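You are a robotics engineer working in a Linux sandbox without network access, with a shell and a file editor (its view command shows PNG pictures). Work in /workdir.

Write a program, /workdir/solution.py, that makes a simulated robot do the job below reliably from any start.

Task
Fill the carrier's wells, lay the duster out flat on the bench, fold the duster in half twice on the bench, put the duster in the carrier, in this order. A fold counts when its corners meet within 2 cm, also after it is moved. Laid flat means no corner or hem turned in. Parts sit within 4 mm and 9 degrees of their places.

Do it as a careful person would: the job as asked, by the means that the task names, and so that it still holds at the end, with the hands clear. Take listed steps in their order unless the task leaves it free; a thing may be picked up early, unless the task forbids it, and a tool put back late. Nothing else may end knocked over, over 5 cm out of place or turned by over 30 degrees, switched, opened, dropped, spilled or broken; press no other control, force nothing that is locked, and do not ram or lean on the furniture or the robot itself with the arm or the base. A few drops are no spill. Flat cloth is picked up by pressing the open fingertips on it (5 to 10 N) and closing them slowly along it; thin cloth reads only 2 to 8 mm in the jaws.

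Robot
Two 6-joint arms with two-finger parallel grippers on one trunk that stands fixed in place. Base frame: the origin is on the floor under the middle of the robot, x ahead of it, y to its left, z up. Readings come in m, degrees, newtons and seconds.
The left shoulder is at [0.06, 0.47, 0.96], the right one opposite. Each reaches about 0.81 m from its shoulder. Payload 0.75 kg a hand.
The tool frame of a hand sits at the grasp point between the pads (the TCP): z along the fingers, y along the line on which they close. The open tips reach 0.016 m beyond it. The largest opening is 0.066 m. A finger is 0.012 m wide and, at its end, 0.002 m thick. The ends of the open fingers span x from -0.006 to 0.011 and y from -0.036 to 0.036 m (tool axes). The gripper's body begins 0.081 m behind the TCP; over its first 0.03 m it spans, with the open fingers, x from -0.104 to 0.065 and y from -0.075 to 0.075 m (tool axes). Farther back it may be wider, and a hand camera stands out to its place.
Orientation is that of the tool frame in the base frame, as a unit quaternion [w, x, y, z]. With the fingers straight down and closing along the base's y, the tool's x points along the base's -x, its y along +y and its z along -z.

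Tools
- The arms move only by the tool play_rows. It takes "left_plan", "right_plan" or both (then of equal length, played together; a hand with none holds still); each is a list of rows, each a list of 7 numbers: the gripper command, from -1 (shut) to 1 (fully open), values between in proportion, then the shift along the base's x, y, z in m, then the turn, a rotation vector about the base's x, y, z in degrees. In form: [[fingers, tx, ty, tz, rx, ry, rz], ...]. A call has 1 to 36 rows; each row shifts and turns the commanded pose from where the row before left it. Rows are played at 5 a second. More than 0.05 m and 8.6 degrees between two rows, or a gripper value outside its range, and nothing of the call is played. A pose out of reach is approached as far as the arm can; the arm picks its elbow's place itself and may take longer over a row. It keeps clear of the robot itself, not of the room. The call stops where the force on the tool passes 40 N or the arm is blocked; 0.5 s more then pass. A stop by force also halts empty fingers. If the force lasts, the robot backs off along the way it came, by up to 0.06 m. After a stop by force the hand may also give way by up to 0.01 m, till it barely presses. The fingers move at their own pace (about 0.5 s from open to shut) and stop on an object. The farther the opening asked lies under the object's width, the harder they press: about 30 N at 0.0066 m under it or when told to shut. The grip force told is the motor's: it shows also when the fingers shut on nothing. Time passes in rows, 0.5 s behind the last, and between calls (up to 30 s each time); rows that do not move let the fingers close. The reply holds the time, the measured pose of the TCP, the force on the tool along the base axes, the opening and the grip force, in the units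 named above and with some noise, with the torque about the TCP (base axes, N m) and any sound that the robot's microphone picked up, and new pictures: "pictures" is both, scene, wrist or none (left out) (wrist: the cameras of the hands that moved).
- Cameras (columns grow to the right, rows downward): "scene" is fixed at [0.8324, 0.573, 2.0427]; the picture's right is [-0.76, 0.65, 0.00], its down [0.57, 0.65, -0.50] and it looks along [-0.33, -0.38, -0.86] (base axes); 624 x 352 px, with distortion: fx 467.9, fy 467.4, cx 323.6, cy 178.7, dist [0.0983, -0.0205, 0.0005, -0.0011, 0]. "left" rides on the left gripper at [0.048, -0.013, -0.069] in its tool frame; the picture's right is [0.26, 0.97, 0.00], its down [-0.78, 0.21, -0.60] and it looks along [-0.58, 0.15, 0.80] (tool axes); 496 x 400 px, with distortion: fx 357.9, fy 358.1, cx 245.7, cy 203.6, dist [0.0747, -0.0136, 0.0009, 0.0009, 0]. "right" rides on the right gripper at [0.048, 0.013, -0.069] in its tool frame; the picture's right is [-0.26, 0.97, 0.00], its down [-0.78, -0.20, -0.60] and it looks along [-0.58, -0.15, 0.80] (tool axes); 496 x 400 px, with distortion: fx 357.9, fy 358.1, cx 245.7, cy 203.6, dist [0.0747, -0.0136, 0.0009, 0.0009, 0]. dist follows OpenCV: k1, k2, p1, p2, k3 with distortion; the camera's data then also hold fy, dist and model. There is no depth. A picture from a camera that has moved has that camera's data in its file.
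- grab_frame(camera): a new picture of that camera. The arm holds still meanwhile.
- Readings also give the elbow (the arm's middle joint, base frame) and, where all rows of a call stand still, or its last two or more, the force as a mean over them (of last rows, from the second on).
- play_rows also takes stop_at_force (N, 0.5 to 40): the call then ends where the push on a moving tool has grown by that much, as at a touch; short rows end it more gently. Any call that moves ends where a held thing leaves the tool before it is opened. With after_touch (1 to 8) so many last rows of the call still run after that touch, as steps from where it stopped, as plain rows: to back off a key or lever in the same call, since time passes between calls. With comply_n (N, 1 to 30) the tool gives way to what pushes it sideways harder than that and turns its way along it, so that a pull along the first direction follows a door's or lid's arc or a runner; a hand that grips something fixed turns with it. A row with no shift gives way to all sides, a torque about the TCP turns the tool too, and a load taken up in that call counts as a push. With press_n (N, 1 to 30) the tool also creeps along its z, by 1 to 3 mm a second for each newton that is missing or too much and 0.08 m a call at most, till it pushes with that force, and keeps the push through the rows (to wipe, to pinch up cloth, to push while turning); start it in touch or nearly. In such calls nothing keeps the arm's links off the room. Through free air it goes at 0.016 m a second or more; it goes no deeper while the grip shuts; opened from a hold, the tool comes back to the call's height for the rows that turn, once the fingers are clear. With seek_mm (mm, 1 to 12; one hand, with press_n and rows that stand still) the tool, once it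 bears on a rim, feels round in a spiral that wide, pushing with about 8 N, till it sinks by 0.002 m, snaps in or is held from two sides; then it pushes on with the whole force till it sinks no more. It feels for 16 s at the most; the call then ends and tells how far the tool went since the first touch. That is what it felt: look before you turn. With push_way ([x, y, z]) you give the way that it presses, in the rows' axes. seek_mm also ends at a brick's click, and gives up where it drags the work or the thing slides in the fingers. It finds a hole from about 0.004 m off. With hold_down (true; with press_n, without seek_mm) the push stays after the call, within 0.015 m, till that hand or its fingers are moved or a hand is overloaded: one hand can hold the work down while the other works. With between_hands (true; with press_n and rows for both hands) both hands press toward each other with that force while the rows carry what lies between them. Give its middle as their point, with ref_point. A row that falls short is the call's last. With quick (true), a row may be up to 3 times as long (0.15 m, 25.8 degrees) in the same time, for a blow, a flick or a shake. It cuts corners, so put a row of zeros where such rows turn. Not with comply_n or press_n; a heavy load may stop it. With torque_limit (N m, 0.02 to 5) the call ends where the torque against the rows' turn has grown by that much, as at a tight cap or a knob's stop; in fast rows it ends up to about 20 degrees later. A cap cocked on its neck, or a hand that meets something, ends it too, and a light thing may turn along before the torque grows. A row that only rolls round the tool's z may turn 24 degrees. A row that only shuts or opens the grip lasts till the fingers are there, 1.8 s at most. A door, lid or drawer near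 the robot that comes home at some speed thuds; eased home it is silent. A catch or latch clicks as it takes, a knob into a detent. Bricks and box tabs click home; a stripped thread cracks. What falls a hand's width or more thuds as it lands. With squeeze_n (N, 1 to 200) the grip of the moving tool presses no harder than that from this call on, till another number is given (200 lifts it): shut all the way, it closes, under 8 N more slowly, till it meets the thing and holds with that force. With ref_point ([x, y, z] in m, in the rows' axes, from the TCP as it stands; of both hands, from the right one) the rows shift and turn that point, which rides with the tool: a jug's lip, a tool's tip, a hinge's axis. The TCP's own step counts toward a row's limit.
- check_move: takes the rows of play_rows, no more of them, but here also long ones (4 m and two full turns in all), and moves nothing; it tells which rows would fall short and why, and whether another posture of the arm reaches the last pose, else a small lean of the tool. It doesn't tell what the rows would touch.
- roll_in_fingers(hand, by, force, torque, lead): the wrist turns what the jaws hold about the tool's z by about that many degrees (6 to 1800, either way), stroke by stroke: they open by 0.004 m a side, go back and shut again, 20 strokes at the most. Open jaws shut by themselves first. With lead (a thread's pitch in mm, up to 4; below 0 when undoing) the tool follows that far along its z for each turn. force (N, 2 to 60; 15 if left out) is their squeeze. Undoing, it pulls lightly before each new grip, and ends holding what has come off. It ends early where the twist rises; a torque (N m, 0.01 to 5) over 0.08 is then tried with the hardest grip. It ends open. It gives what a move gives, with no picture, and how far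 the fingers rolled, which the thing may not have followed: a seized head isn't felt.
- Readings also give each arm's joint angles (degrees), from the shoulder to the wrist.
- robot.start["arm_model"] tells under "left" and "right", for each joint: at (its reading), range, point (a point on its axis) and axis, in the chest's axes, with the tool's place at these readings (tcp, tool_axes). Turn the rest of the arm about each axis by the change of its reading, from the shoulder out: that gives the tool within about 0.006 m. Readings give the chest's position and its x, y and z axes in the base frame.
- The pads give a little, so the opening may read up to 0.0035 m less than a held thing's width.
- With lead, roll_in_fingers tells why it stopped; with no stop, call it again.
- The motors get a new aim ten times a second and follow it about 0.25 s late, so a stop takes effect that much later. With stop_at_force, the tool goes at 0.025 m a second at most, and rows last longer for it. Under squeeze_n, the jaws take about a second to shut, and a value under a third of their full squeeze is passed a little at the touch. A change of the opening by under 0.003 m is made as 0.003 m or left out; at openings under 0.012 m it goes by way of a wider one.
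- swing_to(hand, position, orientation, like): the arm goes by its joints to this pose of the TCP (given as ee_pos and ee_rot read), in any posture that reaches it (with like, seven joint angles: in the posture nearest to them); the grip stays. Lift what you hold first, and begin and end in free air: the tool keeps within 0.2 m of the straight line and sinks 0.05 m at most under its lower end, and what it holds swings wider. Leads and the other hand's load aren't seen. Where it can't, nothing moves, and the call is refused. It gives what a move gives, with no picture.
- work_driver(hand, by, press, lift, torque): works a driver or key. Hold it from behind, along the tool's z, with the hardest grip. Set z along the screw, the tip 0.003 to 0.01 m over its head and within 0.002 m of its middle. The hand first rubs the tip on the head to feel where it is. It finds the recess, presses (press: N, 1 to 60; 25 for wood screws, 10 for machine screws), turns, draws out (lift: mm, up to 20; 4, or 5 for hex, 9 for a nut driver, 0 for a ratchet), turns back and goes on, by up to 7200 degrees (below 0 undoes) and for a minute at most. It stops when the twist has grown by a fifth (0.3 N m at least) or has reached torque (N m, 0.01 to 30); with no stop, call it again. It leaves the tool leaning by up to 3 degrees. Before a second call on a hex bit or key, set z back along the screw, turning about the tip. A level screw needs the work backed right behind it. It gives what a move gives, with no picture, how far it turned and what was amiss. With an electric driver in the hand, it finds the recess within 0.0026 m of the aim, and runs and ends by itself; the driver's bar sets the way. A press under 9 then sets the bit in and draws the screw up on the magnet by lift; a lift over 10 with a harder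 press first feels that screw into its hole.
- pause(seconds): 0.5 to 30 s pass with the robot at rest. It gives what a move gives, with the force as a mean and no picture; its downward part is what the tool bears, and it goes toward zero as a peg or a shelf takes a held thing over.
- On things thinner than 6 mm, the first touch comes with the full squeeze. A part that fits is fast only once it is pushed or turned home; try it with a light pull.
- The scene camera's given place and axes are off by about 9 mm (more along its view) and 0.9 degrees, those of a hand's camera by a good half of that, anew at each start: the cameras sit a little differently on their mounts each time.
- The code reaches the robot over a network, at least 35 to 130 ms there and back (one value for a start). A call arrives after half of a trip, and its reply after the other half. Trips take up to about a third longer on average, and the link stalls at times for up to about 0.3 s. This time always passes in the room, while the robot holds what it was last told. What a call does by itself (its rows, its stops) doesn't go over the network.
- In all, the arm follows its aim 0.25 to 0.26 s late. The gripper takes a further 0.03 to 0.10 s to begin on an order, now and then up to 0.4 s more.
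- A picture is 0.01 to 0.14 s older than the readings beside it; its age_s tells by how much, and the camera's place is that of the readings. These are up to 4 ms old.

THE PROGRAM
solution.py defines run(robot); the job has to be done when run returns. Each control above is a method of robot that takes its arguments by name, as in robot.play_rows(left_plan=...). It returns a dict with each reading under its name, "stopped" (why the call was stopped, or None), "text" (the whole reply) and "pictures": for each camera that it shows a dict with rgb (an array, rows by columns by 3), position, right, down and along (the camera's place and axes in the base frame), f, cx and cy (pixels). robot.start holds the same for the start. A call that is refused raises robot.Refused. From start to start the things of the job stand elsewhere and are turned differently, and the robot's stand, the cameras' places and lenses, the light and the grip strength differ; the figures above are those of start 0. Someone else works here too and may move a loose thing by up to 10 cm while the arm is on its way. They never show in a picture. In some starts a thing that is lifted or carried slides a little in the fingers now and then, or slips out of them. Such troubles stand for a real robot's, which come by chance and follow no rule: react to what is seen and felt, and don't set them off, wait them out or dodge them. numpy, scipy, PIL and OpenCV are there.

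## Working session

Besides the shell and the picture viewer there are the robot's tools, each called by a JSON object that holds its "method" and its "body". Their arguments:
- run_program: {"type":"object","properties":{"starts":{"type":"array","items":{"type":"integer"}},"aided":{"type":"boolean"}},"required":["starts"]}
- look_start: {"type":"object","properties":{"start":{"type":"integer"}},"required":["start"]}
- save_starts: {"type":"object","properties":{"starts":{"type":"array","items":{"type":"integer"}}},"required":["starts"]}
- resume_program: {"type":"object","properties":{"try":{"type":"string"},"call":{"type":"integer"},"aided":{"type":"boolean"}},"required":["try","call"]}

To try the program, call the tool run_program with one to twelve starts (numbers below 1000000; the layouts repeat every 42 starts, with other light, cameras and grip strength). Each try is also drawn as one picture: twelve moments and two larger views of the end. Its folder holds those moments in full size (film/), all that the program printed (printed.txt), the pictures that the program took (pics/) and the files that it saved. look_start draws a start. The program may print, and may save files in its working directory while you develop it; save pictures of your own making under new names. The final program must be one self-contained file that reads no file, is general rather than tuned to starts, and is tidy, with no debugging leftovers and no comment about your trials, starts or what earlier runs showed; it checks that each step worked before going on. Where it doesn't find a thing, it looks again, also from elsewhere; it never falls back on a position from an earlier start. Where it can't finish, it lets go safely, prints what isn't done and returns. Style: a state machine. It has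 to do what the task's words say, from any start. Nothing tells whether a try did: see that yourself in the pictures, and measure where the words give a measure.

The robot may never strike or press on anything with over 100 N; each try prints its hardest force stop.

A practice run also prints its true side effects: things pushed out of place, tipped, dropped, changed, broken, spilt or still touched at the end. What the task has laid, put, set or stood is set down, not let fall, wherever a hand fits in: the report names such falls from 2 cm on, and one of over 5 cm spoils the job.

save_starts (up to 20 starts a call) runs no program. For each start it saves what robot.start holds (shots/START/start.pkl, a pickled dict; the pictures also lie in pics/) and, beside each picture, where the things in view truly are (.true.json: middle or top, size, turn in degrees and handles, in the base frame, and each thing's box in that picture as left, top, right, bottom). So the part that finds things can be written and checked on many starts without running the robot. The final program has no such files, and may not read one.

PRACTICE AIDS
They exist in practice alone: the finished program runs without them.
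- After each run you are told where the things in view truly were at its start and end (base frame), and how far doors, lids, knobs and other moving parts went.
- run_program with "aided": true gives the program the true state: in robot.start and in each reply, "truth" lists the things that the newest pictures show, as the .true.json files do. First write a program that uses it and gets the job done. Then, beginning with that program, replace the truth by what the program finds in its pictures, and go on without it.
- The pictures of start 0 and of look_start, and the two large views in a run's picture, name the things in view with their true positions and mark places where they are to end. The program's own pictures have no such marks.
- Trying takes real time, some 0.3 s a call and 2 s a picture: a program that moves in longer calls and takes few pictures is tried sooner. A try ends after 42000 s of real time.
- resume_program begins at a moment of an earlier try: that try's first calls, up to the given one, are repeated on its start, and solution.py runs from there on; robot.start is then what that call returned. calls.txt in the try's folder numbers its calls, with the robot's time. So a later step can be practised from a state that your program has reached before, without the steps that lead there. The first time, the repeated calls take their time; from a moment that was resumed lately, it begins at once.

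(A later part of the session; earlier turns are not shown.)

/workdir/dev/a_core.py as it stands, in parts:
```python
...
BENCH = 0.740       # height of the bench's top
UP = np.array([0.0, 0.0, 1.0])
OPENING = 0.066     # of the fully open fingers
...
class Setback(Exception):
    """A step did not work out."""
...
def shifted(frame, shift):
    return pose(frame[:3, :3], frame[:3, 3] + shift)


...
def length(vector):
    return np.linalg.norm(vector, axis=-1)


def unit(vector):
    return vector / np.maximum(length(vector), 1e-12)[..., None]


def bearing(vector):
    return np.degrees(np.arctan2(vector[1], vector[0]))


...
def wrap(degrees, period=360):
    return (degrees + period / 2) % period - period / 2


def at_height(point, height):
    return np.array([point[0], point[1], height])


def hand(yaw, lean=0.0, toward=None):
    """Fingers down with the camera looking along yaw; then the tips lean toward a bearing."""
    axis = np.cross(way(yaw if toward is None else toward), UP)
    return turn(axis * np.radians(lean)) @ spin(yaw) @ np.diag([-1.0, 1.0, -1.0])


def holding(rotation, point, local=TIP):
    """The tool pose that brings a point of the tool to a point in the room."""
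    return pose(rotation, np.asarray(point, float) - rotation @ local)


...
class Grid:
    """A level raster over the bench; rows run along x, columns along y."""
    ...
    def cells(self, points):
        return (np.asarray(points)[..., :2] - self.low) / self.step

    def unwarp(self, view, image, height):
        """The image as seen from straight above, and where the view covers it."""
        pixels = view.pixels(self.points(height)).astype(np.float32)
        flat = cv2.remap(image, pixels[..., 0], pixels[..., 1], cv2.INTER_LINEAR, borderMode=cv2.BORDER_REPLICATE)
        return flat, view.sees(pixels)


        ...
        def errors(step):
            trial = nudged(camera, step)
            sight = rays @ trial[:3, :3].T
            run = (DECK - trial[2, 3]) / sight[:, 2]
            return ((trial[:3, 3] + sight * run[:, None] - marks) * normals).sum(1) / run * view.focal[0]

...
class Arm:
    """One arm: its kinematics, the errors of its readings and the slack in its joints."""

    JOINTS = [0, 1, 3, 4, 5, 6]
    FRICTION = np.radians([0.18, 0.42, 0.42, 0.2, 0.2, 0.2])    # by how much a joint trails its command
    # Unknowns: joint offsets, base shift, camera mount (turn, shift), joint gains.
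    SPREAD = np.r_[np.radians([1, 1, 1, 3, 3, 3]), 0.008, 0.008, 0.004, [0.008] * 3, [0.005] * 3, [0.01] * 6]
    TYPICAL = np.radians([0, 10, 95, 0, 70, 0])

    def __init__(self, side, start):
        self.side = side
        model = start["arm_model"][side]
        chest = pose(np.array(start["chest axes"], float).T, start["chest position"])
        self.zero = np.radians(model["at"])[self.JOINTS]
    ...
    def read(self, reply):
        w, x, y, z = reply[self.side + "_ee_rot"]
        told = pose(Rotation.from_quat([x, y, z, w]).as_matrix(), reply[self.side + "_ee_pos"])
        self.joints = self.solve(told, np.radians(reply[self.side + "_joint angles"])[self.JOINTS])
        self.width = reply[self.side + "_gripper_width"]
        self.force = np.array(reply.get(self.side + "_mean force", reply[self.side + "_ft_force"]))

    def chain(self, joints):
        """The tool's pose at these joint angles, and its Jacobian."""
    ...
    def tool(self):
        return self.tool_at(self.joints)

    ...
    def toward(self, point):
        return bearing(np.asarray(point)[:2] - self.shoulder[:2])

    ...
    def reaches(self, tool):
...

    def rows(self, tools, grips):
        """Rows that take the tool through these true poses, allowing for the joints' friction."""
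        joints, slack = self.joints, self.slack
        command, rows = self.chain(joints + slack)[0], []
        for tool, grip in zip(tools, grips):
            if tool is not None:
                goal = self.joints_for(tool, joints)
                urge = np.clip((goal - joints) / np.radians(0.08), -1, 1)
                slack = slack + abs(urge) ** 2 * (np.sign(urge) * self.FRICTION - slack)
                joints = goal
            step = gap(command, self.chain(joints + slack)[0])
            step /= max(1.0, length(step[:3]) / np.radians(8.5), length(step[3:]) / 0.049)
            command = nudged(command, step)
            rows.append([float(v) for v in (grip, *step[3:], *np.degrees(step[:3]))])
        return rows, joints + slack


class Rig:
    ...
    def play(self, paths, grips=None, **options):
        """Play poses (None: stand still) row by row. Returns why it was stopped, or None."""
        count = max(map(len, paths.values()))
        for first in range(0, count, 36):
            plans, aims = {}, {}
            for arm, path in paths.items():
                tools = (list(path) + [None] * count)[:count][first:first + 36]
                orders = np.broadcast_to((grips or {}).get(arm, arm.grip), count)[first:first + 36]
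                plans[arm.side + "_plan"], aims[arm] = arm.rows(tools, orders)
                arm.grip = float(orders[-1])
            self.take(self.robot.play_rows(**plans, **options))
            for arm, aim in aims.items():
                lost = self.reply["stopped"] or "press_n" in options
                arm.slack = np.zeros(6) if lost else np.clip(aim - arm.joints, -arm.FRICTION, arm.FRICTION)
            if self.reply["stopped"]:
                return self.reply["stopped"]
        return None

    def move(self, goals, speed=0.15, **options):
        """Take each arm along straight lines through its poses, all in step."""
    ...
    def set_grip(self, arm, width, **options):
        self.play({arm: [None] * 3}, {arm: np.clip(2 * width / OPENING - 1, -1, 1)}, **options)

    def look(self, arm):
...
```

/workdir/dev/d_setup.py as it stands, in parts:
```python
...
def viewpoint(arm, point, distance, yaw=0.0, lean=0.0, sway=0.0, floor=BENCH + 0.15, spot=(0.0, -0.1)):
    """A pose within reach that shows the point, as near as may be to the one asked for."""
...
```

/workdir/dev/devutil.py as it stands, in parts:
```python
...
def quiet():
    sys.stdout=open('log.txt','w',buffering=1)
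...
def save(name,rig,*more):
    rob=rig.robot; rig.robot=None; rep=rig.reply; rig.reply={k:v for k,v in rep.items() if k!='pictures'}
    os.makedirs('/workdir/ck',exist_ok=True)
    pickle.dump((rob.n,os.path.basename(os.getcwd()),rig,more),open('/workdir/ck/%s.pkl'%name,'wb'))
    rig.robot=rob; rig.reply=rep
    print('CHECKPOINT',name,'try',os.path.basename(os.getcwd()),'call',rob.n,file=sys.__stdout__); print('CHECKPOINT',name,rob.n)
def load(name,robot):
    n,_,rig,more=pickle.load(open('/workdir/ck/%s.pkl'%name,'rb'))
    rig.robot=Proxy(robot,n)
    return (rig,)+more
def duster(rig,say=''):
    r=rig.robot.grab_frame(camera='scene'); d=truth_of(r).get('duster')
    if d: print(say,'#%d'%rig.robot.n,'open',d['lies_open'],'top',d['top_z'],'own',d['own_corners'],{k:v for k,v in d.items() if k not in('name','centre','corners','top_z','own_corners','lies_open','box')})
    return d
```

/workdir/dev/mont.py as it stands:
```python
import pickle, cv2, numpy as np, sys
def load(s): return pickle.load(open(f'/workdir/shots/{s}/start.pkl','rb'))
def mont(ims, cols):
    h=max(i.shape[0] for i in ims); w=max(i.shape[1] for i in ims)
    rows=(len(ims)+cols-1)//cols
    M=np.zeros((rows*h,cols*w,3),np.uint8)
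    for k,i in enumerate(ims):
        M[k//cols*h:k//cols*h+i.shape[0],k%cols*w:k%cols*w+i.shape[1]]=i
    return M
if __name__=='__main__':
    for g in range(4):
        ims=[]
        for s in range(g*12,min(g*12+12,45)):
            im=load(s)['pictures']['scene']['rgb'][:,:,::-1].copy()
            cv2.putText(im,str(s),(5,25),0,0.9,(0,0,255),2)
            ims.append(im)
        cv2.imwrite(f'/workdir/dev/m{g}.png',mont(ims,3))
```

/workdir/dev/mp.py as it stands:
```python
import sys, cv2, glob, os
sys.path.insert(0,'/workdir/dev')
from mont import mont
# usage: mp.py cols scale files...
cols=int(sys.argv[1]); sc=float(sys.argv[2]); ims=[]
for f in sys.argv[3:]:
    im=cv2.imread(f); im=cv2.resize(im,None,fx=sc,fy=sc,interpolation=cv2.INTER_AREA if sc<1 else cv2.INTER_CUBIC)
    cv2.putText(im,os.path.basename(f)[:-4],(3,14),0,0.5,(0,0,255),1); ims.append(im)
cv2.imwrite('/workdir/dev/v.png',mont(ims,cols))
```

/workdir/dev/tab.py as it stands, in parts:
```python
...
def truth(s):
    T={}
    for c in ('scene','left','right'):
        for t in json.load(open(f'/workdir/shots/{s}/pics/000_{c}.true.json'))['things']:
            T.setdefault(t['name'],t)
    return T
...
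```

```bash
cd /workdir; head -8 runs/012_start1/log.txt; tail -3 runs/012_start1/log.txt; cat > dev/t12.py <<'EOF'
import sys; sys.path.insert(0,'/workdir/dev')
from devutil import *
np.set_printoptions(precision=2,suppress=True,linewidth=200)
out,L=pickle.load(open('/workdir/runs/012_start1/log.pkl','rb'))
A=[];B=[]
for tag,qc,q,F,T,Fm,tip in out:
    J=L.chain(q)[1]; tau=J.T@np.r_[T,F]
    print(tag,np.round(tip*1000,1),'F',F,'dq',np.degrees(qc-q),'tau',tau)
EOF
python3 dev/t12.py
```

```text
   #35 play_rows t=91.0 stopped: stopped in row 8 (left hand): the force on the tool changed by as much as was asked; the commanded pose now lies on the row's line, as far along as the tool got
time: 91.0
left_ee_pos: [0.3651, 0.3679, 0.7559]
left_ee_rot: [-0.004, 0.191, 0.982, 0.004]
left_ft_force: [-0.9, -0.2, 5.0]
left_wrist_torque: [0.16, -0.14, 0.02]
left_gripper_width: 0.066
left_grasp_force: 0.1
stopped in row 8 (left hand): the force on the tool changed by as much as was asked; the commanded pose now lies on the row's line, as far along as the tool got
   #46 play_rows t=104.0 stopped: stopped in row 2 (left hand): the force on the tool passed its limit at 42 N (the readings are from after the stop); the commanded pose is now the measured one
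   #49 play_rows t=107.0 stopped: stopped in row 2 (left hand): the force on the tool passed its limit at 42 N (the readings are from after the stop); the commanded pose is now the measured one
stop [360.4 361.3 745.9] F [-1.8 -1.2  4.4] dq [0. 0. 0. 0. 0. 0.] tau [ 0.54 -1.24 -0.15  0.1   0.18  0.01]
up [356.3 361.8 879.6] F [-0.8  0.6 -3.7] dq [-0.04 -0.87 -0.33  0.1   0.04  0.62] tau [-0.06  1.13  1.13 -0.11  0.05 -0.04]
over [361.9 360.1 873. ] F [0.6 0.  2.7] dq [ 0.21  0.41  0.16 -0.15  0.    0.83] tau [-0.01 -0.77 -0.72 -0.06  0.04 -0.05]
low [364.4 360.2 765.7] F [ 1.2 -0.1  1.4] dq [ 0.23  0.87  0.27 -0.19 -0.45  0.82] tau [-0.14 -0.57 -0.65  0.02 -0.13  0.05]
dn0 [362.8 360.8 760.1] F [0.2 0.5 1.5] dq [ 0.26  0.71  0.03 -0.25 -0.28  0.89] tau [-0.19 -0.35 -0.12 -0.02  0.14  0.02]
dn0 [363.6 359.9 756. ] F [ 0.9 -0.3  1.7] dq [ 0.13  0.68  0.06 -0.19 -0.05  0.71] tau [-0.01 -0.61 -0.57  0.02 -0.06  0.01]
dn0 [363.4 359.9 751.9] F [0.7 0.2 1.3] dq [ 0.11  0.64  0.1  -0.23 -0.17  0.73] tau [-0.17 -0.41 -0.35  0.    0.01  0.04]
dn0 [363.2 360.1 747.8] F [0.9 0.6 1.7] dq [ 0.13  0.66  0.03 -0.23 -0.11  0.75] tau [-0.32 -0.56 -0.44 -0.04 -0.    0.04]
dn0 [363.2 360.2 745.9] F [-2.3  0.4 12.9] dq [ 0.15  1.04  0.01 -0.25 -0.47  0.79] tau [ 0.06 -3.45 -0.65  0.    0.75  0.05]
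dn0 [363.5 360.3 745.7] F [-7.   2.2 27. ] dq [ 0.1   1.74 -0.07 -0.02 -1.    0.42] tau [-0.05 -6.8  -0.3  -0.04  1.99  0.09]
dn0 [363.2 360.1 745.8] F [-0.6  0.4  7.4] dq [ 0.05  2.5  -0.16 -0.05 -1.67  0.4 ] tau [-0.07 -2.22 -0.77  0.02  0.19  0.01]
dn0 [363.3 360.1 745.8] F [-5.5  1.7 12.3] dq [ 0.05  3.22 -0.2  -0.08 -2.35  0.43] tau [ 0.01 -2.58  0.99  0.05  1.41  0.04]
dn0 [363.5 360.2 745.7] F [-10.1   4.2  26.7] dq [ 0.07  3.96 -0.31 -0.07 -2.86  0.45] tau [-0.29 -5.97  1.38 -0.03  2.7   0.03]
dn0 [363.2 360.1 745.8] F [-1.   0.3  6.7] dq [ 0.05  4.69 -0.36 -0.13 -3.66  0.49] tau [ 0.01 -1.89 -0.48  0.07  0.29 -0.  ]
dn0 [363.4 360.1 745.9] F [-4.1  1.4 10.3] dq [ 0.06  5.43 -0.41 -0.16 -4.35  0.67] tau [ 0.03 -2.17  0.69  0.04  1.17 -0.04]
up0 [363.3 360.1 745.8] F [-2.5  2.1  9.2] dq [ 0.05  4.68 -0.34 -0.13 -3.67  0.74] tau [-0.37 -2.27  0.08 -0.07  0.72 -0.02]
up0 [361.7 360.6 745.7] F [ 1.   0.2 -1.7] dq [ 0.03  3.87 -0.14 -0.06 -3.64  0.54] tau [-0.18  0.25 -0.27 -0.01 -0.3   0.02]
up0 [360.6 360.9 748.8] F [ 1.2 -0.3 -4.4] dq [ 0.05  3.71 -0.14 -0.11 -3.71  0.6 ] tau [-0.03  1.04 -0.02 -0.01 -0.39  0.  ]
up0 [360.3 361.3 752. ] F [ 0.  -0.8 -4. ] dq [ 0.1   3.54 -0.08 -0.13 -3.71  0.68] tau [ 0.29  1.16  0.42  0.04 -0.15 -0.05]
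up0 [359.9 361.5 756.9] F [ 0.   0.1 -4.3] dq [ 0.06  3.66 -0.    0.03 -4.04  0.37] tau [-0.    1.26  0.57 -0.04 -0.15 -0.03]
up0 [360.2 361.2 760.2] F [ 0.4 -0.9 -4.2] dq [ 0.03  3.47  0.14  0.03 -3.99  0.33] tau [ 0.21  1.08  0.23  0.09 -0.31  0.02]
up0 [360.3 361.2 765.2] F [ 1.6  0.1 -4.2] dq [ 0.09  3.7   0.03 -0.1  -3.87  0.49] tau [-0.14  0.97 -0.08 -0.12 -0.42 -0.05]
up0 [359.4 361.4 768.4] F [ 0.   1.  -3.3] dq [ 0.02  3.53  0.09  0.04 -4.    0.32] tau [-0.29  0.95  0.53 -0.11 -0.11 -0.01]
up [359.9 360.  909.4] F [ 0.3  0.1 -4.1] dq [-0.09  1.72  2.53  0.17 -4.77  0.18] tau [-0.08  1.2   0.86 -0.04 -0.19  0.02]
over [622.2 378.3 891. ] F [-8.3  1.  -0.5] dq [-0.17  0.65  2.86  0.09 -3.22  0.29] tau [ 0.15  0.65  2.09  0.13  1.53 -0.01]
low [625.4 378.5 785.6] F [ 1.  -0.4  1.8] dq [-0.1   2.    1.39 -0.01 -2.64  0.28] tau [ 0.12 -1.1  -0.78  0.07 -0.16  0.02]
dn1 [625.2 378.5 781.3] F [ 0.2 -0.1  2.5] dq [-0.1   2.14  1.06 -0.   -2.33  0.26] tau [ 0.03 -1.33 -0.7   0.04  0.01  0.01]
dn1 [624.8 378.6 777.3] F [2.  0.3 1.8] dq [-0.1   2.27  0.81 -0.   -2.21  0.26] tau [-0.34 -1.23 -1.04 -0.11 -0.31  0.01]
dn1 [624.  378.8 772.7] F [ 0.4 -0.1  2.3] dq [-0.09  2.27  0.71 -0.02 -2.34  0.29] tau [ 0.   -1.23 -0.68  0.06 -0.    0.03]
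dn1 [624.1 378.6 768.7] F [-0.7  0.1  1.5] dq [-0.11  2.28  0.69 -0.02 -2.33  0.27] tau [-0.02 -0.6  -0.1   0.03  0.22  0.02]
dn1 [624.  378.6 764.1] F [-1.   0.4  1.8] dq [-0.12  2.27  0.57 -0.02 -2.21  0.25] tau [-0.17 -0.71 -0.07 -0.01  0.28  0.03]
dn1 [625.  378.6 761.2] F [1.1 0.3 1.3] dq [-0.11  2.39  0.55 -0.   -2.08  0.25] tau [-0.32 -0.8  -0.59 -0.01 -0.1   0.06]
dn1 [624.9 378.7 757.4] F [ 0.6 -0.5  2.2] dq [-0.1   2.47  0.43 -0.   -2.04  0.26] tau [ 0.24 -1.26 -0.76  0.08 -0.08 -0.01]
dn1 [625.  378.8 753. ] F [ 1.6 -0.1  2.3] dq [-0.09  2.46  0.39 -0.01 -1.98  0.28] tau [-0.11 -1.48 -1.07  0.03 -0.24  0.05]
dn1 [624.9 378.8 749.5] F [ 1.  -0.7  1.3] dq [-0.09  2.57  0.27 -0.02 -1.98  0.4 ] tau [ 0.26 -0.83 -0.63  0.11 -0.13  0.05]
dn1 [625.  378.8 747.2] F [-2.   0.4  7.9] dq [-0.08  2.78  0.22 -0.02 -2.14  0.4 ] tau [-0.1  -3.88 -1.44  0.08  0.36  0.05]
dn1 [625.1 378.9 747.1] F [-6.7  1.5 11.4] dq [-0.07  3.23  0.15 -0.03 -2.51  0.43] tau [-0.25 -4.83 -0.77 -0.04  1.27 -0.04]
up1 [625.1 378.9 747. ] F [-4.6  0.9 10.6] dq [-0.07  2.74  0.26 -0.03 -2.13  0.42] tau [-0.08 -5.06 -1.51  0.03  0.62 -0.03]
up1 [625.  378.9 747.1] F [-0.4 -0.5  8.8] dq [-0.07  2.29  0.31 -0.02 -1.74  0.41] tau [ 0.31 -4.94 -2.49  0.15 -0.21  0.02]
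up1 [624.9 378.8 747.2] F [ 3.9 -1.2  3.5] dq [-0.09  1.86  0.36 -0.01 -1.35  0.39] tau [ 0.38 -2.93 -2.52  0.14 -1.03 -0.01]
up1 [623.4 378.8 747.3] F [ 6.1 -0.3  0.5] dq [-0.15  1.39  0.51  0.14 -1.51  0.01] tau [-0.33 -1.7  -2.39 -0.08 -1.4   0.01]
up1 [621.5 379.2 747.4] F [ 6.3 -1.3 -1.5] dq [-0.12  0.93  0.67  0.08 -1.79  0.18] tau [ 0.2  -0.55 -1.83  0.05 -1.32  0.02]
up1 [619.6 379.7 747. ] F [ 7.1 -0.8 -3.4] dq [-0.09  0.6   0.44  0.05 -1.56  0.22] tau [-0.17  0.32 -1.59 -0.01 -1.47  0.05]
up1 [618.3 379.8 749.1] F [ 5.9 -1.4 -3.5] dq [-0.14  0.33  0.64  0.17 -1.95  0.11] tau [ 0.29  0.65 -1.14  0.12 -1.21  0.03]
up1 [618.8 379.6 754.1] F [ 6.  -0.5 -2.7] dq [-0.1   0.39  0.69  0.03 -1.95  0.22] tau [-0.24  0.19 -1.39 -0.04 -1.27  0.04]
up [619.1 379.2 889.7] F [ 0.5 -0.4 -3.8] dq [-0.13 -1.09  2.46  0.13 -2.81  0.07] tau [ 0.18  2.01  0.98  0.08 -0.12  0.  ]
over [401.6  23.5 890.7] F [-4.1  4.3  1.5] dq [ 0.47  1.89  1.07 -0.44 -3.03  1.16] tau [ 0.28 -0.34  1.34  0.12  1.09  0.03]
low [406.9  20.6 784.6] F [ 0.9 -1.1  1.9] dq [ 0.63  2.77  0.09 -0.61 -1.93  1.39] tau [-0.02 -1.18 -1.    0.02 -0.29  0.02]
dn2 [406.9  20.7 780.7] F [ 0.6 -0.9  1.8] dq [ 0.57  2.8   0.05 -0.23 -1.97  0.77] tau [ 0.02 -1.03 -0.81  0.06 -0.18  0.05]
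dn2 [406.8  20.8 776.1] F [ 0.8 -1.3  2.4] dq [ 0.57  2.78 -0.05 -0.23 -1.85  0.77] tau [ 0.12 -1.46 -1.17  0.03 -0.32 -0.01]
dn2 [406.6  21.4 771.7] F [-0.2  0.   2.5] dq [ 0.59  2.78 -0.03 -0.23 -2.12  0.79] tau [ 0.06 -1.24 -0.61  0.06 -0.05  0.04]
dn2 [407.   20.7 768.8] F [ 0.8 -0.5  1.7] dq [ 0.57  2.92 -0.13 -0.24 -1.9   0.79] tau [-0.22 -0.99 -0.74 -0.01 -0.17  0.03]
dn2 [407.1  21.  765.6] F [ 1.7 -0.4  2.4] dq [ 0.6   3.07 -0.26 -0.22 -1.92  0.69] tau [-0.65 -1.44 -1.11 -0.06 -0.29  0.05]
dn2 [406.3  21.9 760.1] F [0.8 0.1 2.4] dq [ 0.59  3.01 -0.4  -0.24 -1.97  0.8 ] tau [-0.45 -1.3  -0.79  0.01 -0.16  0.08]
dn2 [406.1  21.9 756.1] F [-0.8  1.1  1.4] dq [ 0.57  3.05 -0.5  -0.22 -1.92  0.77] tau [-0.01 -0.34  0.25 -0.02  0.3  -0.02]
dn2 [406.2  21.9 753.1] F [-0.2  1.2  1.4] dq [ 0.58  3.2  -0.55 -0.24 -2.01  0.79] tau [-0.35 -0.42  0.11 -0.03  0.23  0.02]
dn2 [406.2  22.2 748.3] F [-0.9  1.3  2.5] dq [ 0.59  3.18 -0.7  -0.26 -1.84  0.82] tau [-0.11 -0.95 -0.04  0.01  0.21  0.04]
dn2 [406.3  22.  747.5] F [-4.1  5.3  8. ] dq [ 0.58  3.58 -0.74 -0.26 -2.2   0.82] tau [-0.12 -2.87  0.31 -0.02  0.78  0.03]
dn2 [406.6  21.8 747.5] F [-9.  10.9 16.2] dq [ 0.58  4.11 -0.93 -0.14 -2.4   0.2 ] tau [-0.14 -5.8   0.74 -0.01  1.59  0.13]
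up2 [406.6  21.8 747.5] F [-8.2 10.4 16.3] dq [ 0.58  3.57 -0.8  -0.12 -1.99  0.18] tau [-0.29 -6.31  0.1  -0.06  1.14  0.1 ]
up2 [406.5  21.9 747.5] F [-3.7  4.9 10.3] dq [ 0.59  3.06 -0.73 -0.2  -1.53  0.42] tau [-0.2  -4.51 -0.85 -0.1   0.25  0.01]
up2 [406.4  22.  747.5] F [ 0.7 -0.6  5. ] dq [ 0.62  2.51 -0.52 -0.45 -1.32  0.85] tau [-0.11 -3.05 -1.96 -0.08 -0.65 -0.03]
up2 [405.6  22.7 747.5] F [ 3.8 -3.  -0.4] dq [ 0.57  2.04 -0.43 -0.17 -1.25  0.67] tau [-0.62 -0.92 -1.85 -0.07 -1.    0.02]
up2 [404.2  24.3 747.5] F [ 3.1 -3.1 -2.6] dq [ 0.58  1.65 -0.36 -0.29 -1.54  0.88] tau [-0.25  0.42 -0.99 -0.07 -0.72 -0.03]
up2 [403.3  25.3 748.2] F [ 3.5 -4.7 -4.2] dq [ 0.58  1.28 -0.3  -0.34 -1.61  0.87] tau [ 0.14  1.05 -1.03 -0.03 -0.83 -0.04]
up2 [403.6  25.  752.7] F [ 3.5 -3.3 -4.5] dq [ 0.57  1.3  -0.25 -0.22 -1.58  0.76] tau [-0.35  1.39 -0.58 -0.09 -0.68 -0.03]
up2 [403.9  24.8 757.6] F [ 3.4 -4.8 -3.8] dq [ 0.61  1.38 -0.26 -0.43 -1.51  1.07] tau [ 0.18  0.85 -1.16  0.02 -0.9  -0.01]
```

```bash
cd /workdir; python3 - <<'EOF'
import re
s=open('dev/a_core.py').read()
s=s.replace('''    FRICTION = np.radians([0.18, 0.42, 0.42, 0.2, 0.2, 0.2])    # by how much a joint trails its command
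''','')
s=s.replace('''    def rows(self, tools, grips):
        """Rows that take the tool through these true poses, allowing for the joints' friction."""
        joints, slack = self.joints, self.slack
''','''    def friction(self):
        """By how much each joint trails its command; the shoulder's share grows with the reach."""
        reach = length(self.tip[:2] - self.shoulder[:2])
        return np.radians([0.18, 0.25 + 1.15 * reach, 0.4, 0.2, 0.25, 0.2])

    def rows(self, tools, grips):
        """Rows that take the tool through these true poses, allowing for the joints' friction."""
        joints, slack, friction = self.joints, self.slack, self.friction()
''')
s=s.replace("np.sign(urge) * self.FRICTION - slack","np.sign(urge) * friction - slack")
s=s.replace('''        return rows, joints + slack

''','''        return rows, (self.joints, joints + slack, slack)

    def catch_up(self, before, aim, slack):
        """After a move: a joint that was dragged along trails by its friction, the others by what is left."""
        friction = self.friction()
        dragged = (self.joints - before) * np.sign(slack) > np.radians(0.15)
        self.slack = np.clip(np.where(dragged, slack, aim - self.joints), -friction, friction)

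''')
s=s.replace('''                lost = self.reply["stopped"] or "press_n" in options
                arm.slack = np.zeros(6) if lost else np.clip(aim - arm.joints, -arm.FRICTION, arm.FRICTION)
''','''                arm.catch_up(*aim)
                if "measured one" in (self.reply["stopped"] or ""):
                    arm.slack = np.zeros(6)
''')
open('dev/a_core.py','w').write(s)
EOF
cat > dev/t13.py <<'EOF'
import sys; sys.path.insert(0,'/workdir/dev')
from devutil import *
import tab
n,_,rig,(cal,)=pickle.load(open('/workdir/ck/cal_1.pkl','rb'))
L=rig.left; R=rig.right
for arm in (L,R):
  e=arm.errors.copy(); arm.errors=e*0
  for z in (0.742,0.8,0.9,1.05,1.2):
    row=[]
    for lean in (0,15,30,45,55,70,85):
        ok=[r for r in np.arange(0.1,0.85,0.01) if arm.reaches(holding(hand(0,lean),(arm.shoulder[0]+r,arm.shoulder[1],z)))]
        row.append('%d:%.2f-%.2f'%(lean,ok[0],ok[-1]) if ok else '%d:-'%lean)
    print(arm.side,z,row)
  break
print(np.degrees(L.limits).round(0), L.shoulder)
rows=[]
for s in range(42):
    T=tab.truth(s)
    try:
        c=T['carrier']['top']; b=T['bench']
        rows.append((s,c[0],c[1],b['yaw']+90))
    except Exception as e: print(s,e)
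rows=np.array(rows); print(rows[np.argsort(rows[:,2])].round(3).tolist())
EOF
cat dev/tab.py | head -20; python3 dev/t13.py
```

```text
import json, numpy as np, glob, pickle
def truth(s):
    T={}
    for c in ('scene','left','right'):
        for t in json.load(open(f'/workdir/shots/{s}/pics/000_{c}.true.json'))['things']:
            T.setdefault(t['name'],t)
    return T
if __name__=='__main__':
  for s in list(range(45))+[84]:
    T=truth(s)
    b=T['carrier']; a=np.radians(b['yaw']+90); R=np.array([[np.cos(a),np.sin(a)],[-np.sin(a),np.cos(a)]])
    f=lambda p:np.round(R@(np.array(p[:2])-b['top'][:2]),3)
    d=T['duster']
    print(s,'car',b['top'],b['yaw'],'bench',f(T['bench']['top']) if 'bench' in T else None,'paste',f(T['heat paste']['centre']),'brush',f(T['dusting brush']['centre']),T['fuse pack']['yaw']-b['yaw'],'dus',f(d['centre']),d['lies_open'],d['top_z'])
  names=set()
  for s in range(45): names|=set(truth(s))
  print(names)
  for s in (1,2,3,4):
    print(s, truth(s)['duster'])
  for k,v in truth(1).items(): print(v)
left 0.742 ['0:0.20-0.58', '15:0.26-0.64', '30:0.31-0.69', '45:0.35-0.72', '55:0.36-0.73', '70:0.35-0.72', '85:0.42-0.66']
left 0.8 ['0:0.19-0.58', '15:0.25-0.64', '30:0.31-0.69', '45:0.36-0.74', '55:0.38-0.75', '70:0.39-0.76', '85:0.40-0.73']
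left 0.9 ['0:0.13-0.56', '15:0.19-0.62', '30:0.26-0.68', '45:0.33-0.73', '55:0.37-0.76', '70:0.41-0.79', '85:0.42-0.79']
left 1.05 ['0:0.10-0.50', '15:0.10-0.56', '30:0.11-0.62', '45:0.16-0.68', '55:0.18-0.72', '70:0.32-0.76', '85:0.39-0.79']
left 1.2 ['0:0.17-0.33', '15:0.10-0.43', '30:0.11-0.51', '45:0.16-0.58', '55:0.18-0.63', '70:0.21-0.70', '85:0.22-0.74']
[[-175.  175.]
 [-104.   70.]
 [   2.  178.]
 [-175.  175.]
 [-105.  126.]
 [-175.  175.]] [0.06   0.4701 0.9597]
2 'bench'
6 'bench'
7 'bench'
8 'bench'
10 'bench'
14 'bench'
18 'bench'
20 'bench'
21 'bench'
22 'bench'
23 'bench'
27 'bench'
29 'bench'
31 'bench'
32 'bench'
34 'bench'
37 'bench'
40 'bench'
[[13.0, 0.395, -0.292, 2.0], [17.0, 0.425, -0.27, 5.0], [41.0, 0.427, -0.267, 3.0], [26.0, 0.42, -0.266, 2.0], [3.0, 0.347, -0.264, -5.0], [33.0, 0.409, -0.261, 3.0], [38.0, 0.382, -0.254, -6.0], [9.0, 0.353, -0.231, -4.0], [25.0, 0.383, -0.23, 3.0], [19.0, 0.386, -0.218, -6.0], [36.0, 0.385, -0.217, 3.0], [35.0, 0.381, -0.211, -6.0], [1.0, 0.389, -0.21, -3.0], [28.0, 0.405, -0.204, 0.0], [11.0, 0.379, -0.198, -4.0], [30.0, 0.414, -0.193, 3.0], [15.0, 0.347, -0.189, -5.0], [24.0, 0.409, -0.187, 2.0], [16.0, 0.366, -0.186, -4.0], [5.0, 0.362, -0.169, -7.0], [39.0, 0.367, -0.167, -3.0], [4.0, 0.382, -0.161, -3.0], [12.0, 0.354, -0.156, -4.0], [0.0, 0.409, -0.129, 5.0]]
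```

```bash
cd /workdir; cat > dev/x_cloth.py <<'EOF'
from devutil import *
from d_setup import *
def st(rig,arm,s):
    print(s,'#%d'%rig.robot.n,'t=%.1f'%rig.reply['time'],'tip',arm.tip,'F',arm.force,'w',arm.width,rig.reply['stopped'],flush=True)
OFF=np.array([-0.0074,-0.0059,0]); ZO=0.0055
def corners(rig,say=''):
    d=duster(rig,say); return np.array(d['own_corners'])+OFF, d
def reach_pose(arm,point,yaw,leans=range(0,50,5),tol=(0,15,-15,30,-30,45,-45,60,-60,90)):
    """hand pose at point; closing axis level; yaw modulo 180"""
    t=arm.toward(point)
    for dy in tol:
        y=t+wrap(yaw+dy-t,180)
        for lean in leans:
            P=holding(hand(y,lean),point)
            if arm.reaches(P) and arm.reaches(shifted(P,UP*0.04)): return P,y,lean
    raise Setback('unreachable %s'%point)
def air_pose(arm,point,yaw,least=0):
    for lean in range(least,90,5):
        P=holding(hand(yaw,lean,arm.toward(point)),point)
        if arm.reaches(P): return P
    raise Setback('unreachable air %s'%point)
def pinch(rig,arm,point,closing,opening=0.035,look=True,force=7,rows=10):
    p=at_height(point,BENCH+ZO)
    P,y,lean=reach_pose(arm,p,closing+90)
    g=2*opening/OPENING-1
    rig.move({arm:[air_pose(arm,at_height(arm.tip,max(arm.tip[2],0.86)),bearing(arm.tool[:3,1])-90),shifted(P,UP*0.1)]},grips={arm:g},speed=0.2)
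    rig.move({arm:shifted(P,UP*0.035)})
    rig.move({arm:shifted(P,UP*0.010)},speed=0.08); st(rig,arm,'hover (aim %s lean %d)'%(p,lean))
    if look: rig.look(arm)
    rig.play({arm:[None]*8},press_n=force); st(rig,arm,'press')
    rig.play({arm:[None]*rows},{arm:np.linspace(arm.grip,-1,rows)},press_n=force); st(rig,arm,'shut')
    if look: rig.look(arm)
    return y
def carry(rig,arm,points,yaws,speed=0.2):
    rig.move({arm:[air_pose(arm,np.array(p),y) for p,y in zip(points,yaws)]},speed=speed); st(rig,arm,'carried')
def release(rig,arm,width=0.03):
    rig.set_grip(arm,width)
    rig.move({arm:air_pose(arm,arm.tip+UP*0.1,bearing(arm.tool[:3,1])-90)})
def survey(rig,arm,point,dist=0.42):
    rig.move({arm:viewpoint(arm,at_height(point,BENCH),dist,lean=-15,spot=(0,-0.12))},speed=0.25,grips={arm:1})
    return rig.look(arm)
def topdown(view,name,low=(0.2,-0.08),high=(0.8,0.52),d=None):
    G=Grid(low,high,0.001); f,seen=G.unwarp(view,view.rgb,BENCH+0.003)
    im=np.ascontiguousarray(np.uint8(np.clip(f*seen[...,None],0,255))[...,::-1])
    if d is not None:
        for i,c in enumerate(np.array(d['own_corners'])+OFF):
            r,k=G.cells(c).astype(int); cv2.circle(im,(int(k),int(r)),5,(0,0,255),1); cv2.putText(im,str(i),(int(k)+6,int(r)),0,0.5,(0,0,255),1)
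    cv2.imwrite('top_%s.png'%name,im)
def snap(rig,arm,name,point=None):
    c,d=corners(rig,name)
    v=survey(rig,arm,np.array(d['centre']) if point is None else point); c,d=corners(rig,name); topdown(v,name,d=d)
    return c,d
def draglay(rig,arm,start,end,yaw0,L=0.44,speed=0.2):
    start=at_height(start,BENCH); end=at_height(end,BENCH); dd=unit(end-start); D=length(end-start)
    yaw=yaw0
    pts=[arm.tip+UP*0.1,at_height(arm.tip*0.5+start*0.5,BENCH+L*0.85),start+UP*(L+0.02)]
    carry(rig,arm,pts,[bearing(arm.tool[:3,1])-90,yaw,yaw]); corners(rig,'hanging')
    pts=[start+dd*D*f+UP*(0.03+(L-0.03)*(1-f)) for f in (0.25,0.5,0.75,1)]+[end+UP*0.015]
    carry(rig,arm,pts,[yaw]*5,speed); release(rig,arm)
EOF
cat > solution.py <<'EOF'
import sys; sys.path.insert(0,'/workdir/dev')
from x_cloth import *
def run(robot):
    quiet()
    rig,cal=load('cal_1',robot); L=rig.left; R=rig.right
    c,d=snap(rig,L,'0')
    mid=np.array(d['centre'])+OFF
    inward=unit(at_height(mid-c[2],0))
    pinch(rig,L,c[2]+0.012*inward,bearing(inward))
    draglay(rig,L,(0.62,0.36),(0.31,0.07),-45)
    c,d=snap(rig,L,'1'); save('k1',rig,cal)
    k=np.argmax(length(c-L.tip*0-[0.31,0.07,0.74])); mid=np.array(d['centre'])+OFF
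    inward=unit(at_height(mid-c[k],0))
    pinch(rig,L,c[k]+0.012*inward,bearing(inward))
    draglay(rig,L,(0.62,0.36),(0.31,0.07),-45)
    c,d=snap(rig,L,'2'); save('k2',rig,cal)
EOF
```

```text
(no output)
```

{"method": "resume_program", "body": {"try": "010_start1", "call": 33, "aided": true}}

```text
start 1: the program ran to its end; ended at 150 s after 36 calls; force stops 0; side effects: none; picture: runs/013_start1/film.png
truly, at the start (base frame, m): screen spray middle [0.57, -0.365, 0.796], turned -93.0 degrees; contact cleaner middle [0.578, -0.236, 0.791], turned -93.0 degrees; dusting brush middle [0.585, -0.111, 0.784], turned -93.0 degrees; heat paste middle [0.566, -0.43, 0.767], turned -93.0 degrees; solder dispenser middle [0.574, -0.3, 0.775], turned -93.0 degrees; fuse pack middle [0.581, -0.171, 0.77], turned -93.0 degrees; duster middle [0.51, 0.17, 0.761], its own corners [[0.484, 0.178, 0.741], [0.426, 0.112, 0.761], [0.634, 0.136, 0.741], [0.552, 0.273, 0.742]], 24% lying open; bench top [0.577, -0.206, 0.74], turned -93.0 degrees; carrier top [0.389, -0.21, 0.744], turned -93.0 degrees; house-call carrier middle [0.385, -0.275, 0.757], turned -93.0 degrees; long steel tray middle [0.576, -0.27, 0.746], turned -93.0 degrees; folded blue t-shirt middle [0.436, -0.683, 0.769], turned -92.0 degrees; folded blue t-shirt middle [0.442, -0.691, 0.749], turned -95.0 degrees
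truly, at the end (base frame, m): screen spray middle [0.57, -0.365, 0.796], turned -93.0 degrees; contact cleaner middle [0.578, -0.236, 0.791], turned -93.0 degrees; dusting brush middle [0.585, -0.111, 0.784], turned -93.0 degrees; heat paste middle [0.566, -0.43, 0.767], turned -93.0 degrees; solder dispenser middle [0.574, -0.3, 0.775], turned -93.0 degrees; fuse pack middle [0.581, -0.171, 0.77], turned -93.0 degrees; duster middle [0.439, 0.226, 0.749], its own corners [[0.265, 0.083, 0.748], [0.457, 0.352, 0.752], [0.534, 0.407, 0.743], [0.496, 0.141, 0.744]], 39% lying open; carrier top [0.389, -0.21, 0.744], turned -93.0 degrees; folded blue t-shirt middle [0.436, -0.683, 0.769], turned -92.0 degrees; folded blue t-shirt middle [0.442, -0.691, 0.749], turned -95.0 degrees; house-call carrier middle [0.385, -0.275, 0.757], turned -93.0 degrees; long steel tray middle [0.576, -0.27, 0.746], turned -93.0 degrees
CHECKPOINT k1 try 013_start1 call 53
CHECKPOINT k2 try 013_start1 call 69
```

```bash
cd /workdir; cat runs/013_start1/log.txt; python3 dev/mp.py 3 1 runs/013_start1/top_*.png $(ls runs/013_start1/pics/*left.png | tail -6 | sed -n '2p;4p;5p')
```

```text
0 #34 open 0.24 top 0.809 own [[0.484, 0.178, 0.741], [0.426, 0.112, 0.761], [0.634, 0.136, 0.741], [0.552, 0.273, 0.742]] {}
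0 #37 open 0.24 top 0.809 own [[0.484, 0.178, 0.741], [0.426, 0.112, 0.761], [0.634, 0.136, 0.741], [0.552, 0.273, 0.742]] {}
hover (aim [0.615  0.1333 0.7455] lean 30) #40 t=94.3 tip [0.6159 0.1357 0.7566] F [-3.2  1.3  2.3] w 0.035 None
press #42 t=97.2 tip [0.6239 0.1289 0.7491] F [-7.83  3.75  5.21] w 0.0354 None
shut #43 t=100.2 tip [0.6249 0.1224 0.7488] F [-5.7   2.87  9.15] w 0.002 None
carried #45 t=104.9 tip [0.6241 0.3591 1.1981] F [ 7.7 -0.8  4.3] w 0.002 None
hanging #46 open 0.11 top 1.203 own [[0.599, 0.38, 0.796], [0.665, 0.342, 0.88], [0.67, 0.403, 1.194], [0.686, 0.432, 0.99]] {}
carried #47 t=109.4 tip [0.3014 0.0731 0.7575] F [ 1.2 -1.7  2. ] w 0.002 None
1 #50 open 0.33 top 0.784 own [[0.547, 0.303, 0.741], [0.508, 0.301, 0.752], [0.37, 0.077, 0.749], [0.404, 0.241, 0.741]] {}
1 #53 open 0.33 top 0.784 own [[0.547, 0.303, 0.741], [0.508, 0.301, 0.752], [0.37, 0.077, 0.749], [0.404, 0.241, 0.741]] {}
CHECKPOINT k1 53
hover (aim [0.5299 0.29   0.7455] lean 0) #56 t=119.9 tip [0.5293 0.2902 0.7549] F [ 0.5 -0.1  1.1] w 0.035 None
press #58 t=122.9 tip [0.531  0.2897 0.7479] F [-1.38  0.77  7.31] w 0.0354 None
shut #59 t=130.3 tip [0.5307 0.2863 0.7482] F [-1.43 -0.11  8.7 ] w 0.0027 None
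carried #61 t=134.8 tip [0.6303 0.3596 1.1936] F [ 9.9 -2.   6. ] w 0.0024 None
hanging #62 open 0.12 top 1.202 own [[0.629, 0.368, 1.201], [0.713, 0.412, 0.884], [0.622, 0.423, 0.762], [0.721, 0.343, 0.93]] {}
carried #63 t=139.3 tip [0.2973 0.0756 0.7595] F [-0.3 -0.4  1.8] w 0.0024 None
2 #66 open 0.39 top 0.772 own [[0.265, 0.083, 0.748], [0.457, 0.352, 0.752], [0.534, 0.407, 0.743], [0.496, 0.141, 0.744]] {}
2 #69 open 0.39 top 0.772 own [[0.265, 0.083, 0.748], [0.457, 0.352, 0.752], [0.534, 0.407, 0.743], [0.496, 0.141, 0.744]] {}
CHECKPOINT k2 69
```

View /workdir/dev/v.png

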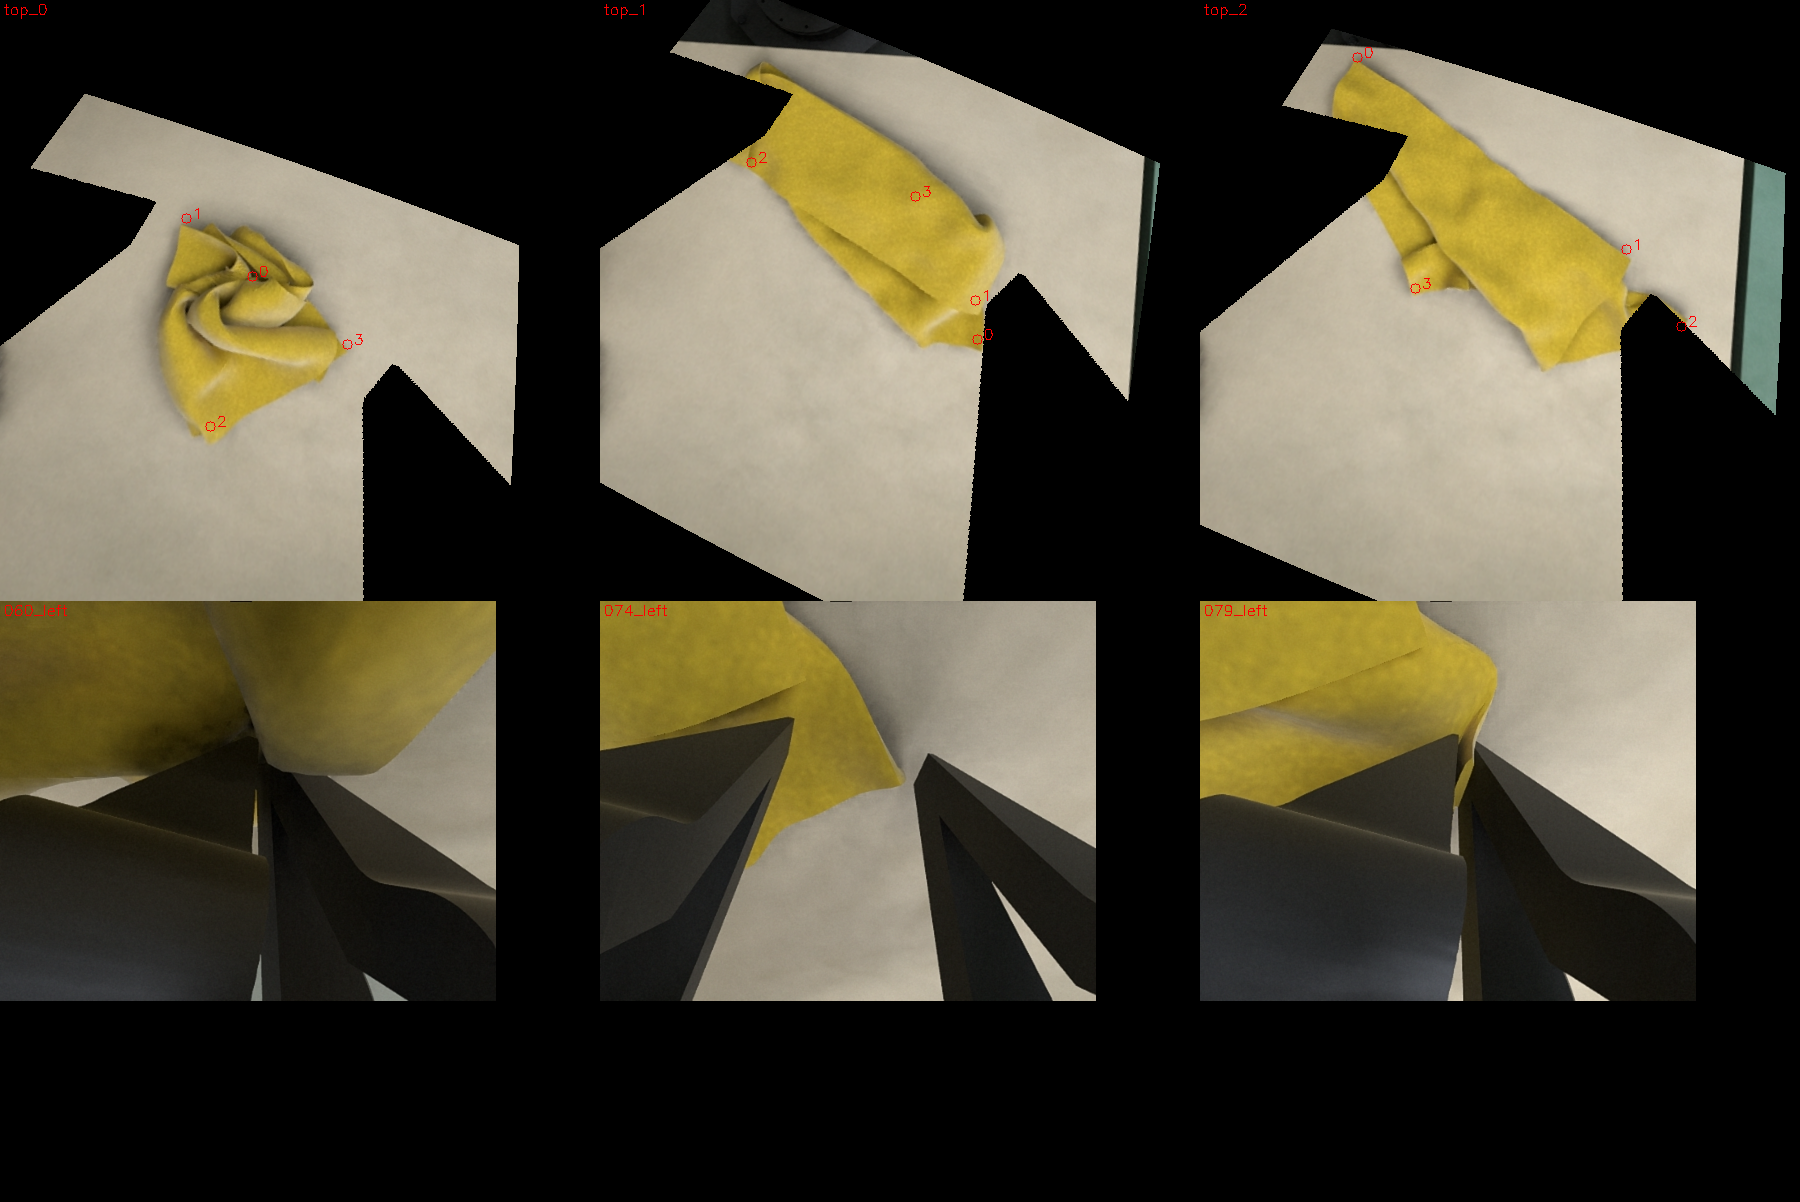

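```bash
cd /workdir; cat >> dev/x_cloth.py <<'EOF'
def yaw_of(arm): return bearing(arm.tool[:3,1])-90
def both(rig,pl,pr,yl,yr,speed=0.2,least=0):
    L,R=rig.left,rig.right
    rig.move({L:[air_pose(L,np.array(p),yl,least) for p in pl],R:[air_pose(R,np.array(p),yr,least) for p in pr]},speed=speed); st(rig,L,'L'); st(rig,R,'R')
def mosaic(rig,arm,point,name,d=None,dist=0.45,low=(0.2,-0.08),high=(0.8,0.52)):
    G=Grid(low,high,0.001); acc=np.zeros(G.shape+(3,),np.float32); got=np.zeros(G.shape,bool)
    t=arm.toward(point)
    for off in (0.1,-0.08):
        p=at_height(point,BENCH)+way(t)*off
        rig.move({arm:viewpoint(arm,p,dist,lean=-15,spot=(0,-0.25))},speed=0.3,grips={arm:1})
        v=rig.look(arm); f,seen=G.unwarp(v,v.rgb,BENCH+0.003+ZO); acc[seen&~got]=f[seen&~got]; got|=seen
    im=np.ascontiguousarray(np.uint8(np.clip(acc,0,255))[...,::-1])
    c,d=corners(rig,name)
    for i,q in enumerate(c):
        r,k=G.cells(q).astype(int); cv2.circle(im,(int(k),int(r)),5,(0,0,255),1); cv2.putText(im,str(i),(int(k)+6,int(r)),0,0.5,(0,0,255),1)
    cv2.imwrite('top_%s.png'%name,im)
    return c,d
EOF
cat > solution.py <<'EOF'
import sys; sys.path.insert(0,'/workdir/dev')
from x_cloth import *
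def run(robot):
    quiet()
    rig,cal=load('k2',robot); L=rig.left; R=rig.right
    c,d=corners(rig)
    u=unit(at_height(c[2]-c[0],0))
    pinch(rig,L,c[2]-0.012*u,bearing(u))
    pinch(rig,R,c[0]+0.012*u,bearing(u))
    both(rig,[L.tip+UP*0.1],[R.tip+UP*0.1],yaw_of(L),yaw_of(R))
    both(rig,[(0.5,0.39,1.02)],[(0.5,0.02,1.02)],0,0); corners(rig,'hang')
    for y in (0.41,0.42,0.43):
        both(rig,[(0.5,y,1.02)],[(0.5,0.02,1.02)],0,0,0.05); corners(rig,'hang')
    save('k3',rig,cal)
    hs=[(0.54,0.98),(0.44,0.86),(0.36,0.785),(0.31,0.76)]
    both(rig,[(x,0.42,z) for x,z in hs],[(x,0.02,z) for x,z in hs],0,0); corners(rig,'laid')
    release(rig,L)
    c,d=mosaic(rig,L,np.array([0.42,0.22,0.74]),'3'); save('k4',rig,cal)
EOF
```

```text
(no output)
```

{"method": "resume_program", "body": {"try": "013_start1", "call": 69, "aided": true}}

```text
start 1: the program ran to its end; ended at 207 s after 33 calls; force stops 0; side effects: none; picture: runs/014_start1/film.png
truly, at the start (base frame, m): screen spray middle [0.57, -0.365, 0.796], turned -93.0 degrees; contact cleaner middle [0.578, -0.236, 0.791], turned -93.0 degrees; dusting brush middle [0.585, -0.111, 0.784], turned -93.0 degrees; heat paste middle [0.566, -0.43, 0.767], turned -93.0 degrees; solder dispenser middle [0.574, -0.3, 0.775], turned -93.0 degrees; fuse pack middle [0.581, -0.171, 0.77], turned -93.0 degrees; duster middle [0.51, 0.17, 0.761], its own corners [[0.484, 0.178, 0.741], [0.426, 0.112, 0.761], [0.634, 0.136, 0.741], [0.552, 0.273, 0.742]], 24% lying open; bench top [0.577, -0.206, 0.74], turned -93.0 degrees; carrier top [0.389, -0.21, 0.744], turned -93.0 degrees; house-call carrier middle [0.385, -0.275, 0.757], turned -93.0 degrees; long steel tray middle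 [0.576, -0.27, 0.746], turned -93.0 degrees; folded blue t-shirt middle [0.436, -0.683, 0.769], turned -92.0 degrees; folded blue t-shirt middle [0.442, -0.691, 0.749], turned -95.0 degrees
truly, at the end (base frame, m): screen spray middle [0.57, -0.365, 0.796], turned -93.0 degrees; contact cleaner middle [0.578, -0.236, 0.791], turned -93.0 degrees; dusting brush middle [0.585, -0.111, 0.784], turned -93.0 degrees; heat paste middle [0.566, -0.43, 0.767], turned -93.0 degrees; solder dispenser middle [0.574, -0.3, 0.775], turned -93.0 degrees; fuse pack middle [0.581, -0.171, 0.77], turned -93.0 degrees; duster middle [0.436, 0.227, 0.748], its own corners [[0.265, 0.077, 0.742], [0.445, 0.353, 0.744], [0.544, 0.406, 0.742], [0.495, 0.14, 0.743]], 41% lying open; carrier top [0.389, -0.21, 0.744], turned -93.0 degrees; house-call carrier middle [0.385, -0.275, 0.757], turned -93.0 degrees; long steel tray middle [0.576, -0.27, 0.746], turned -93.0 degrees
CHECKPOINT k3 try 014_start1 call 93
CHECKPOINT k4 try 014_start1 call 102
```

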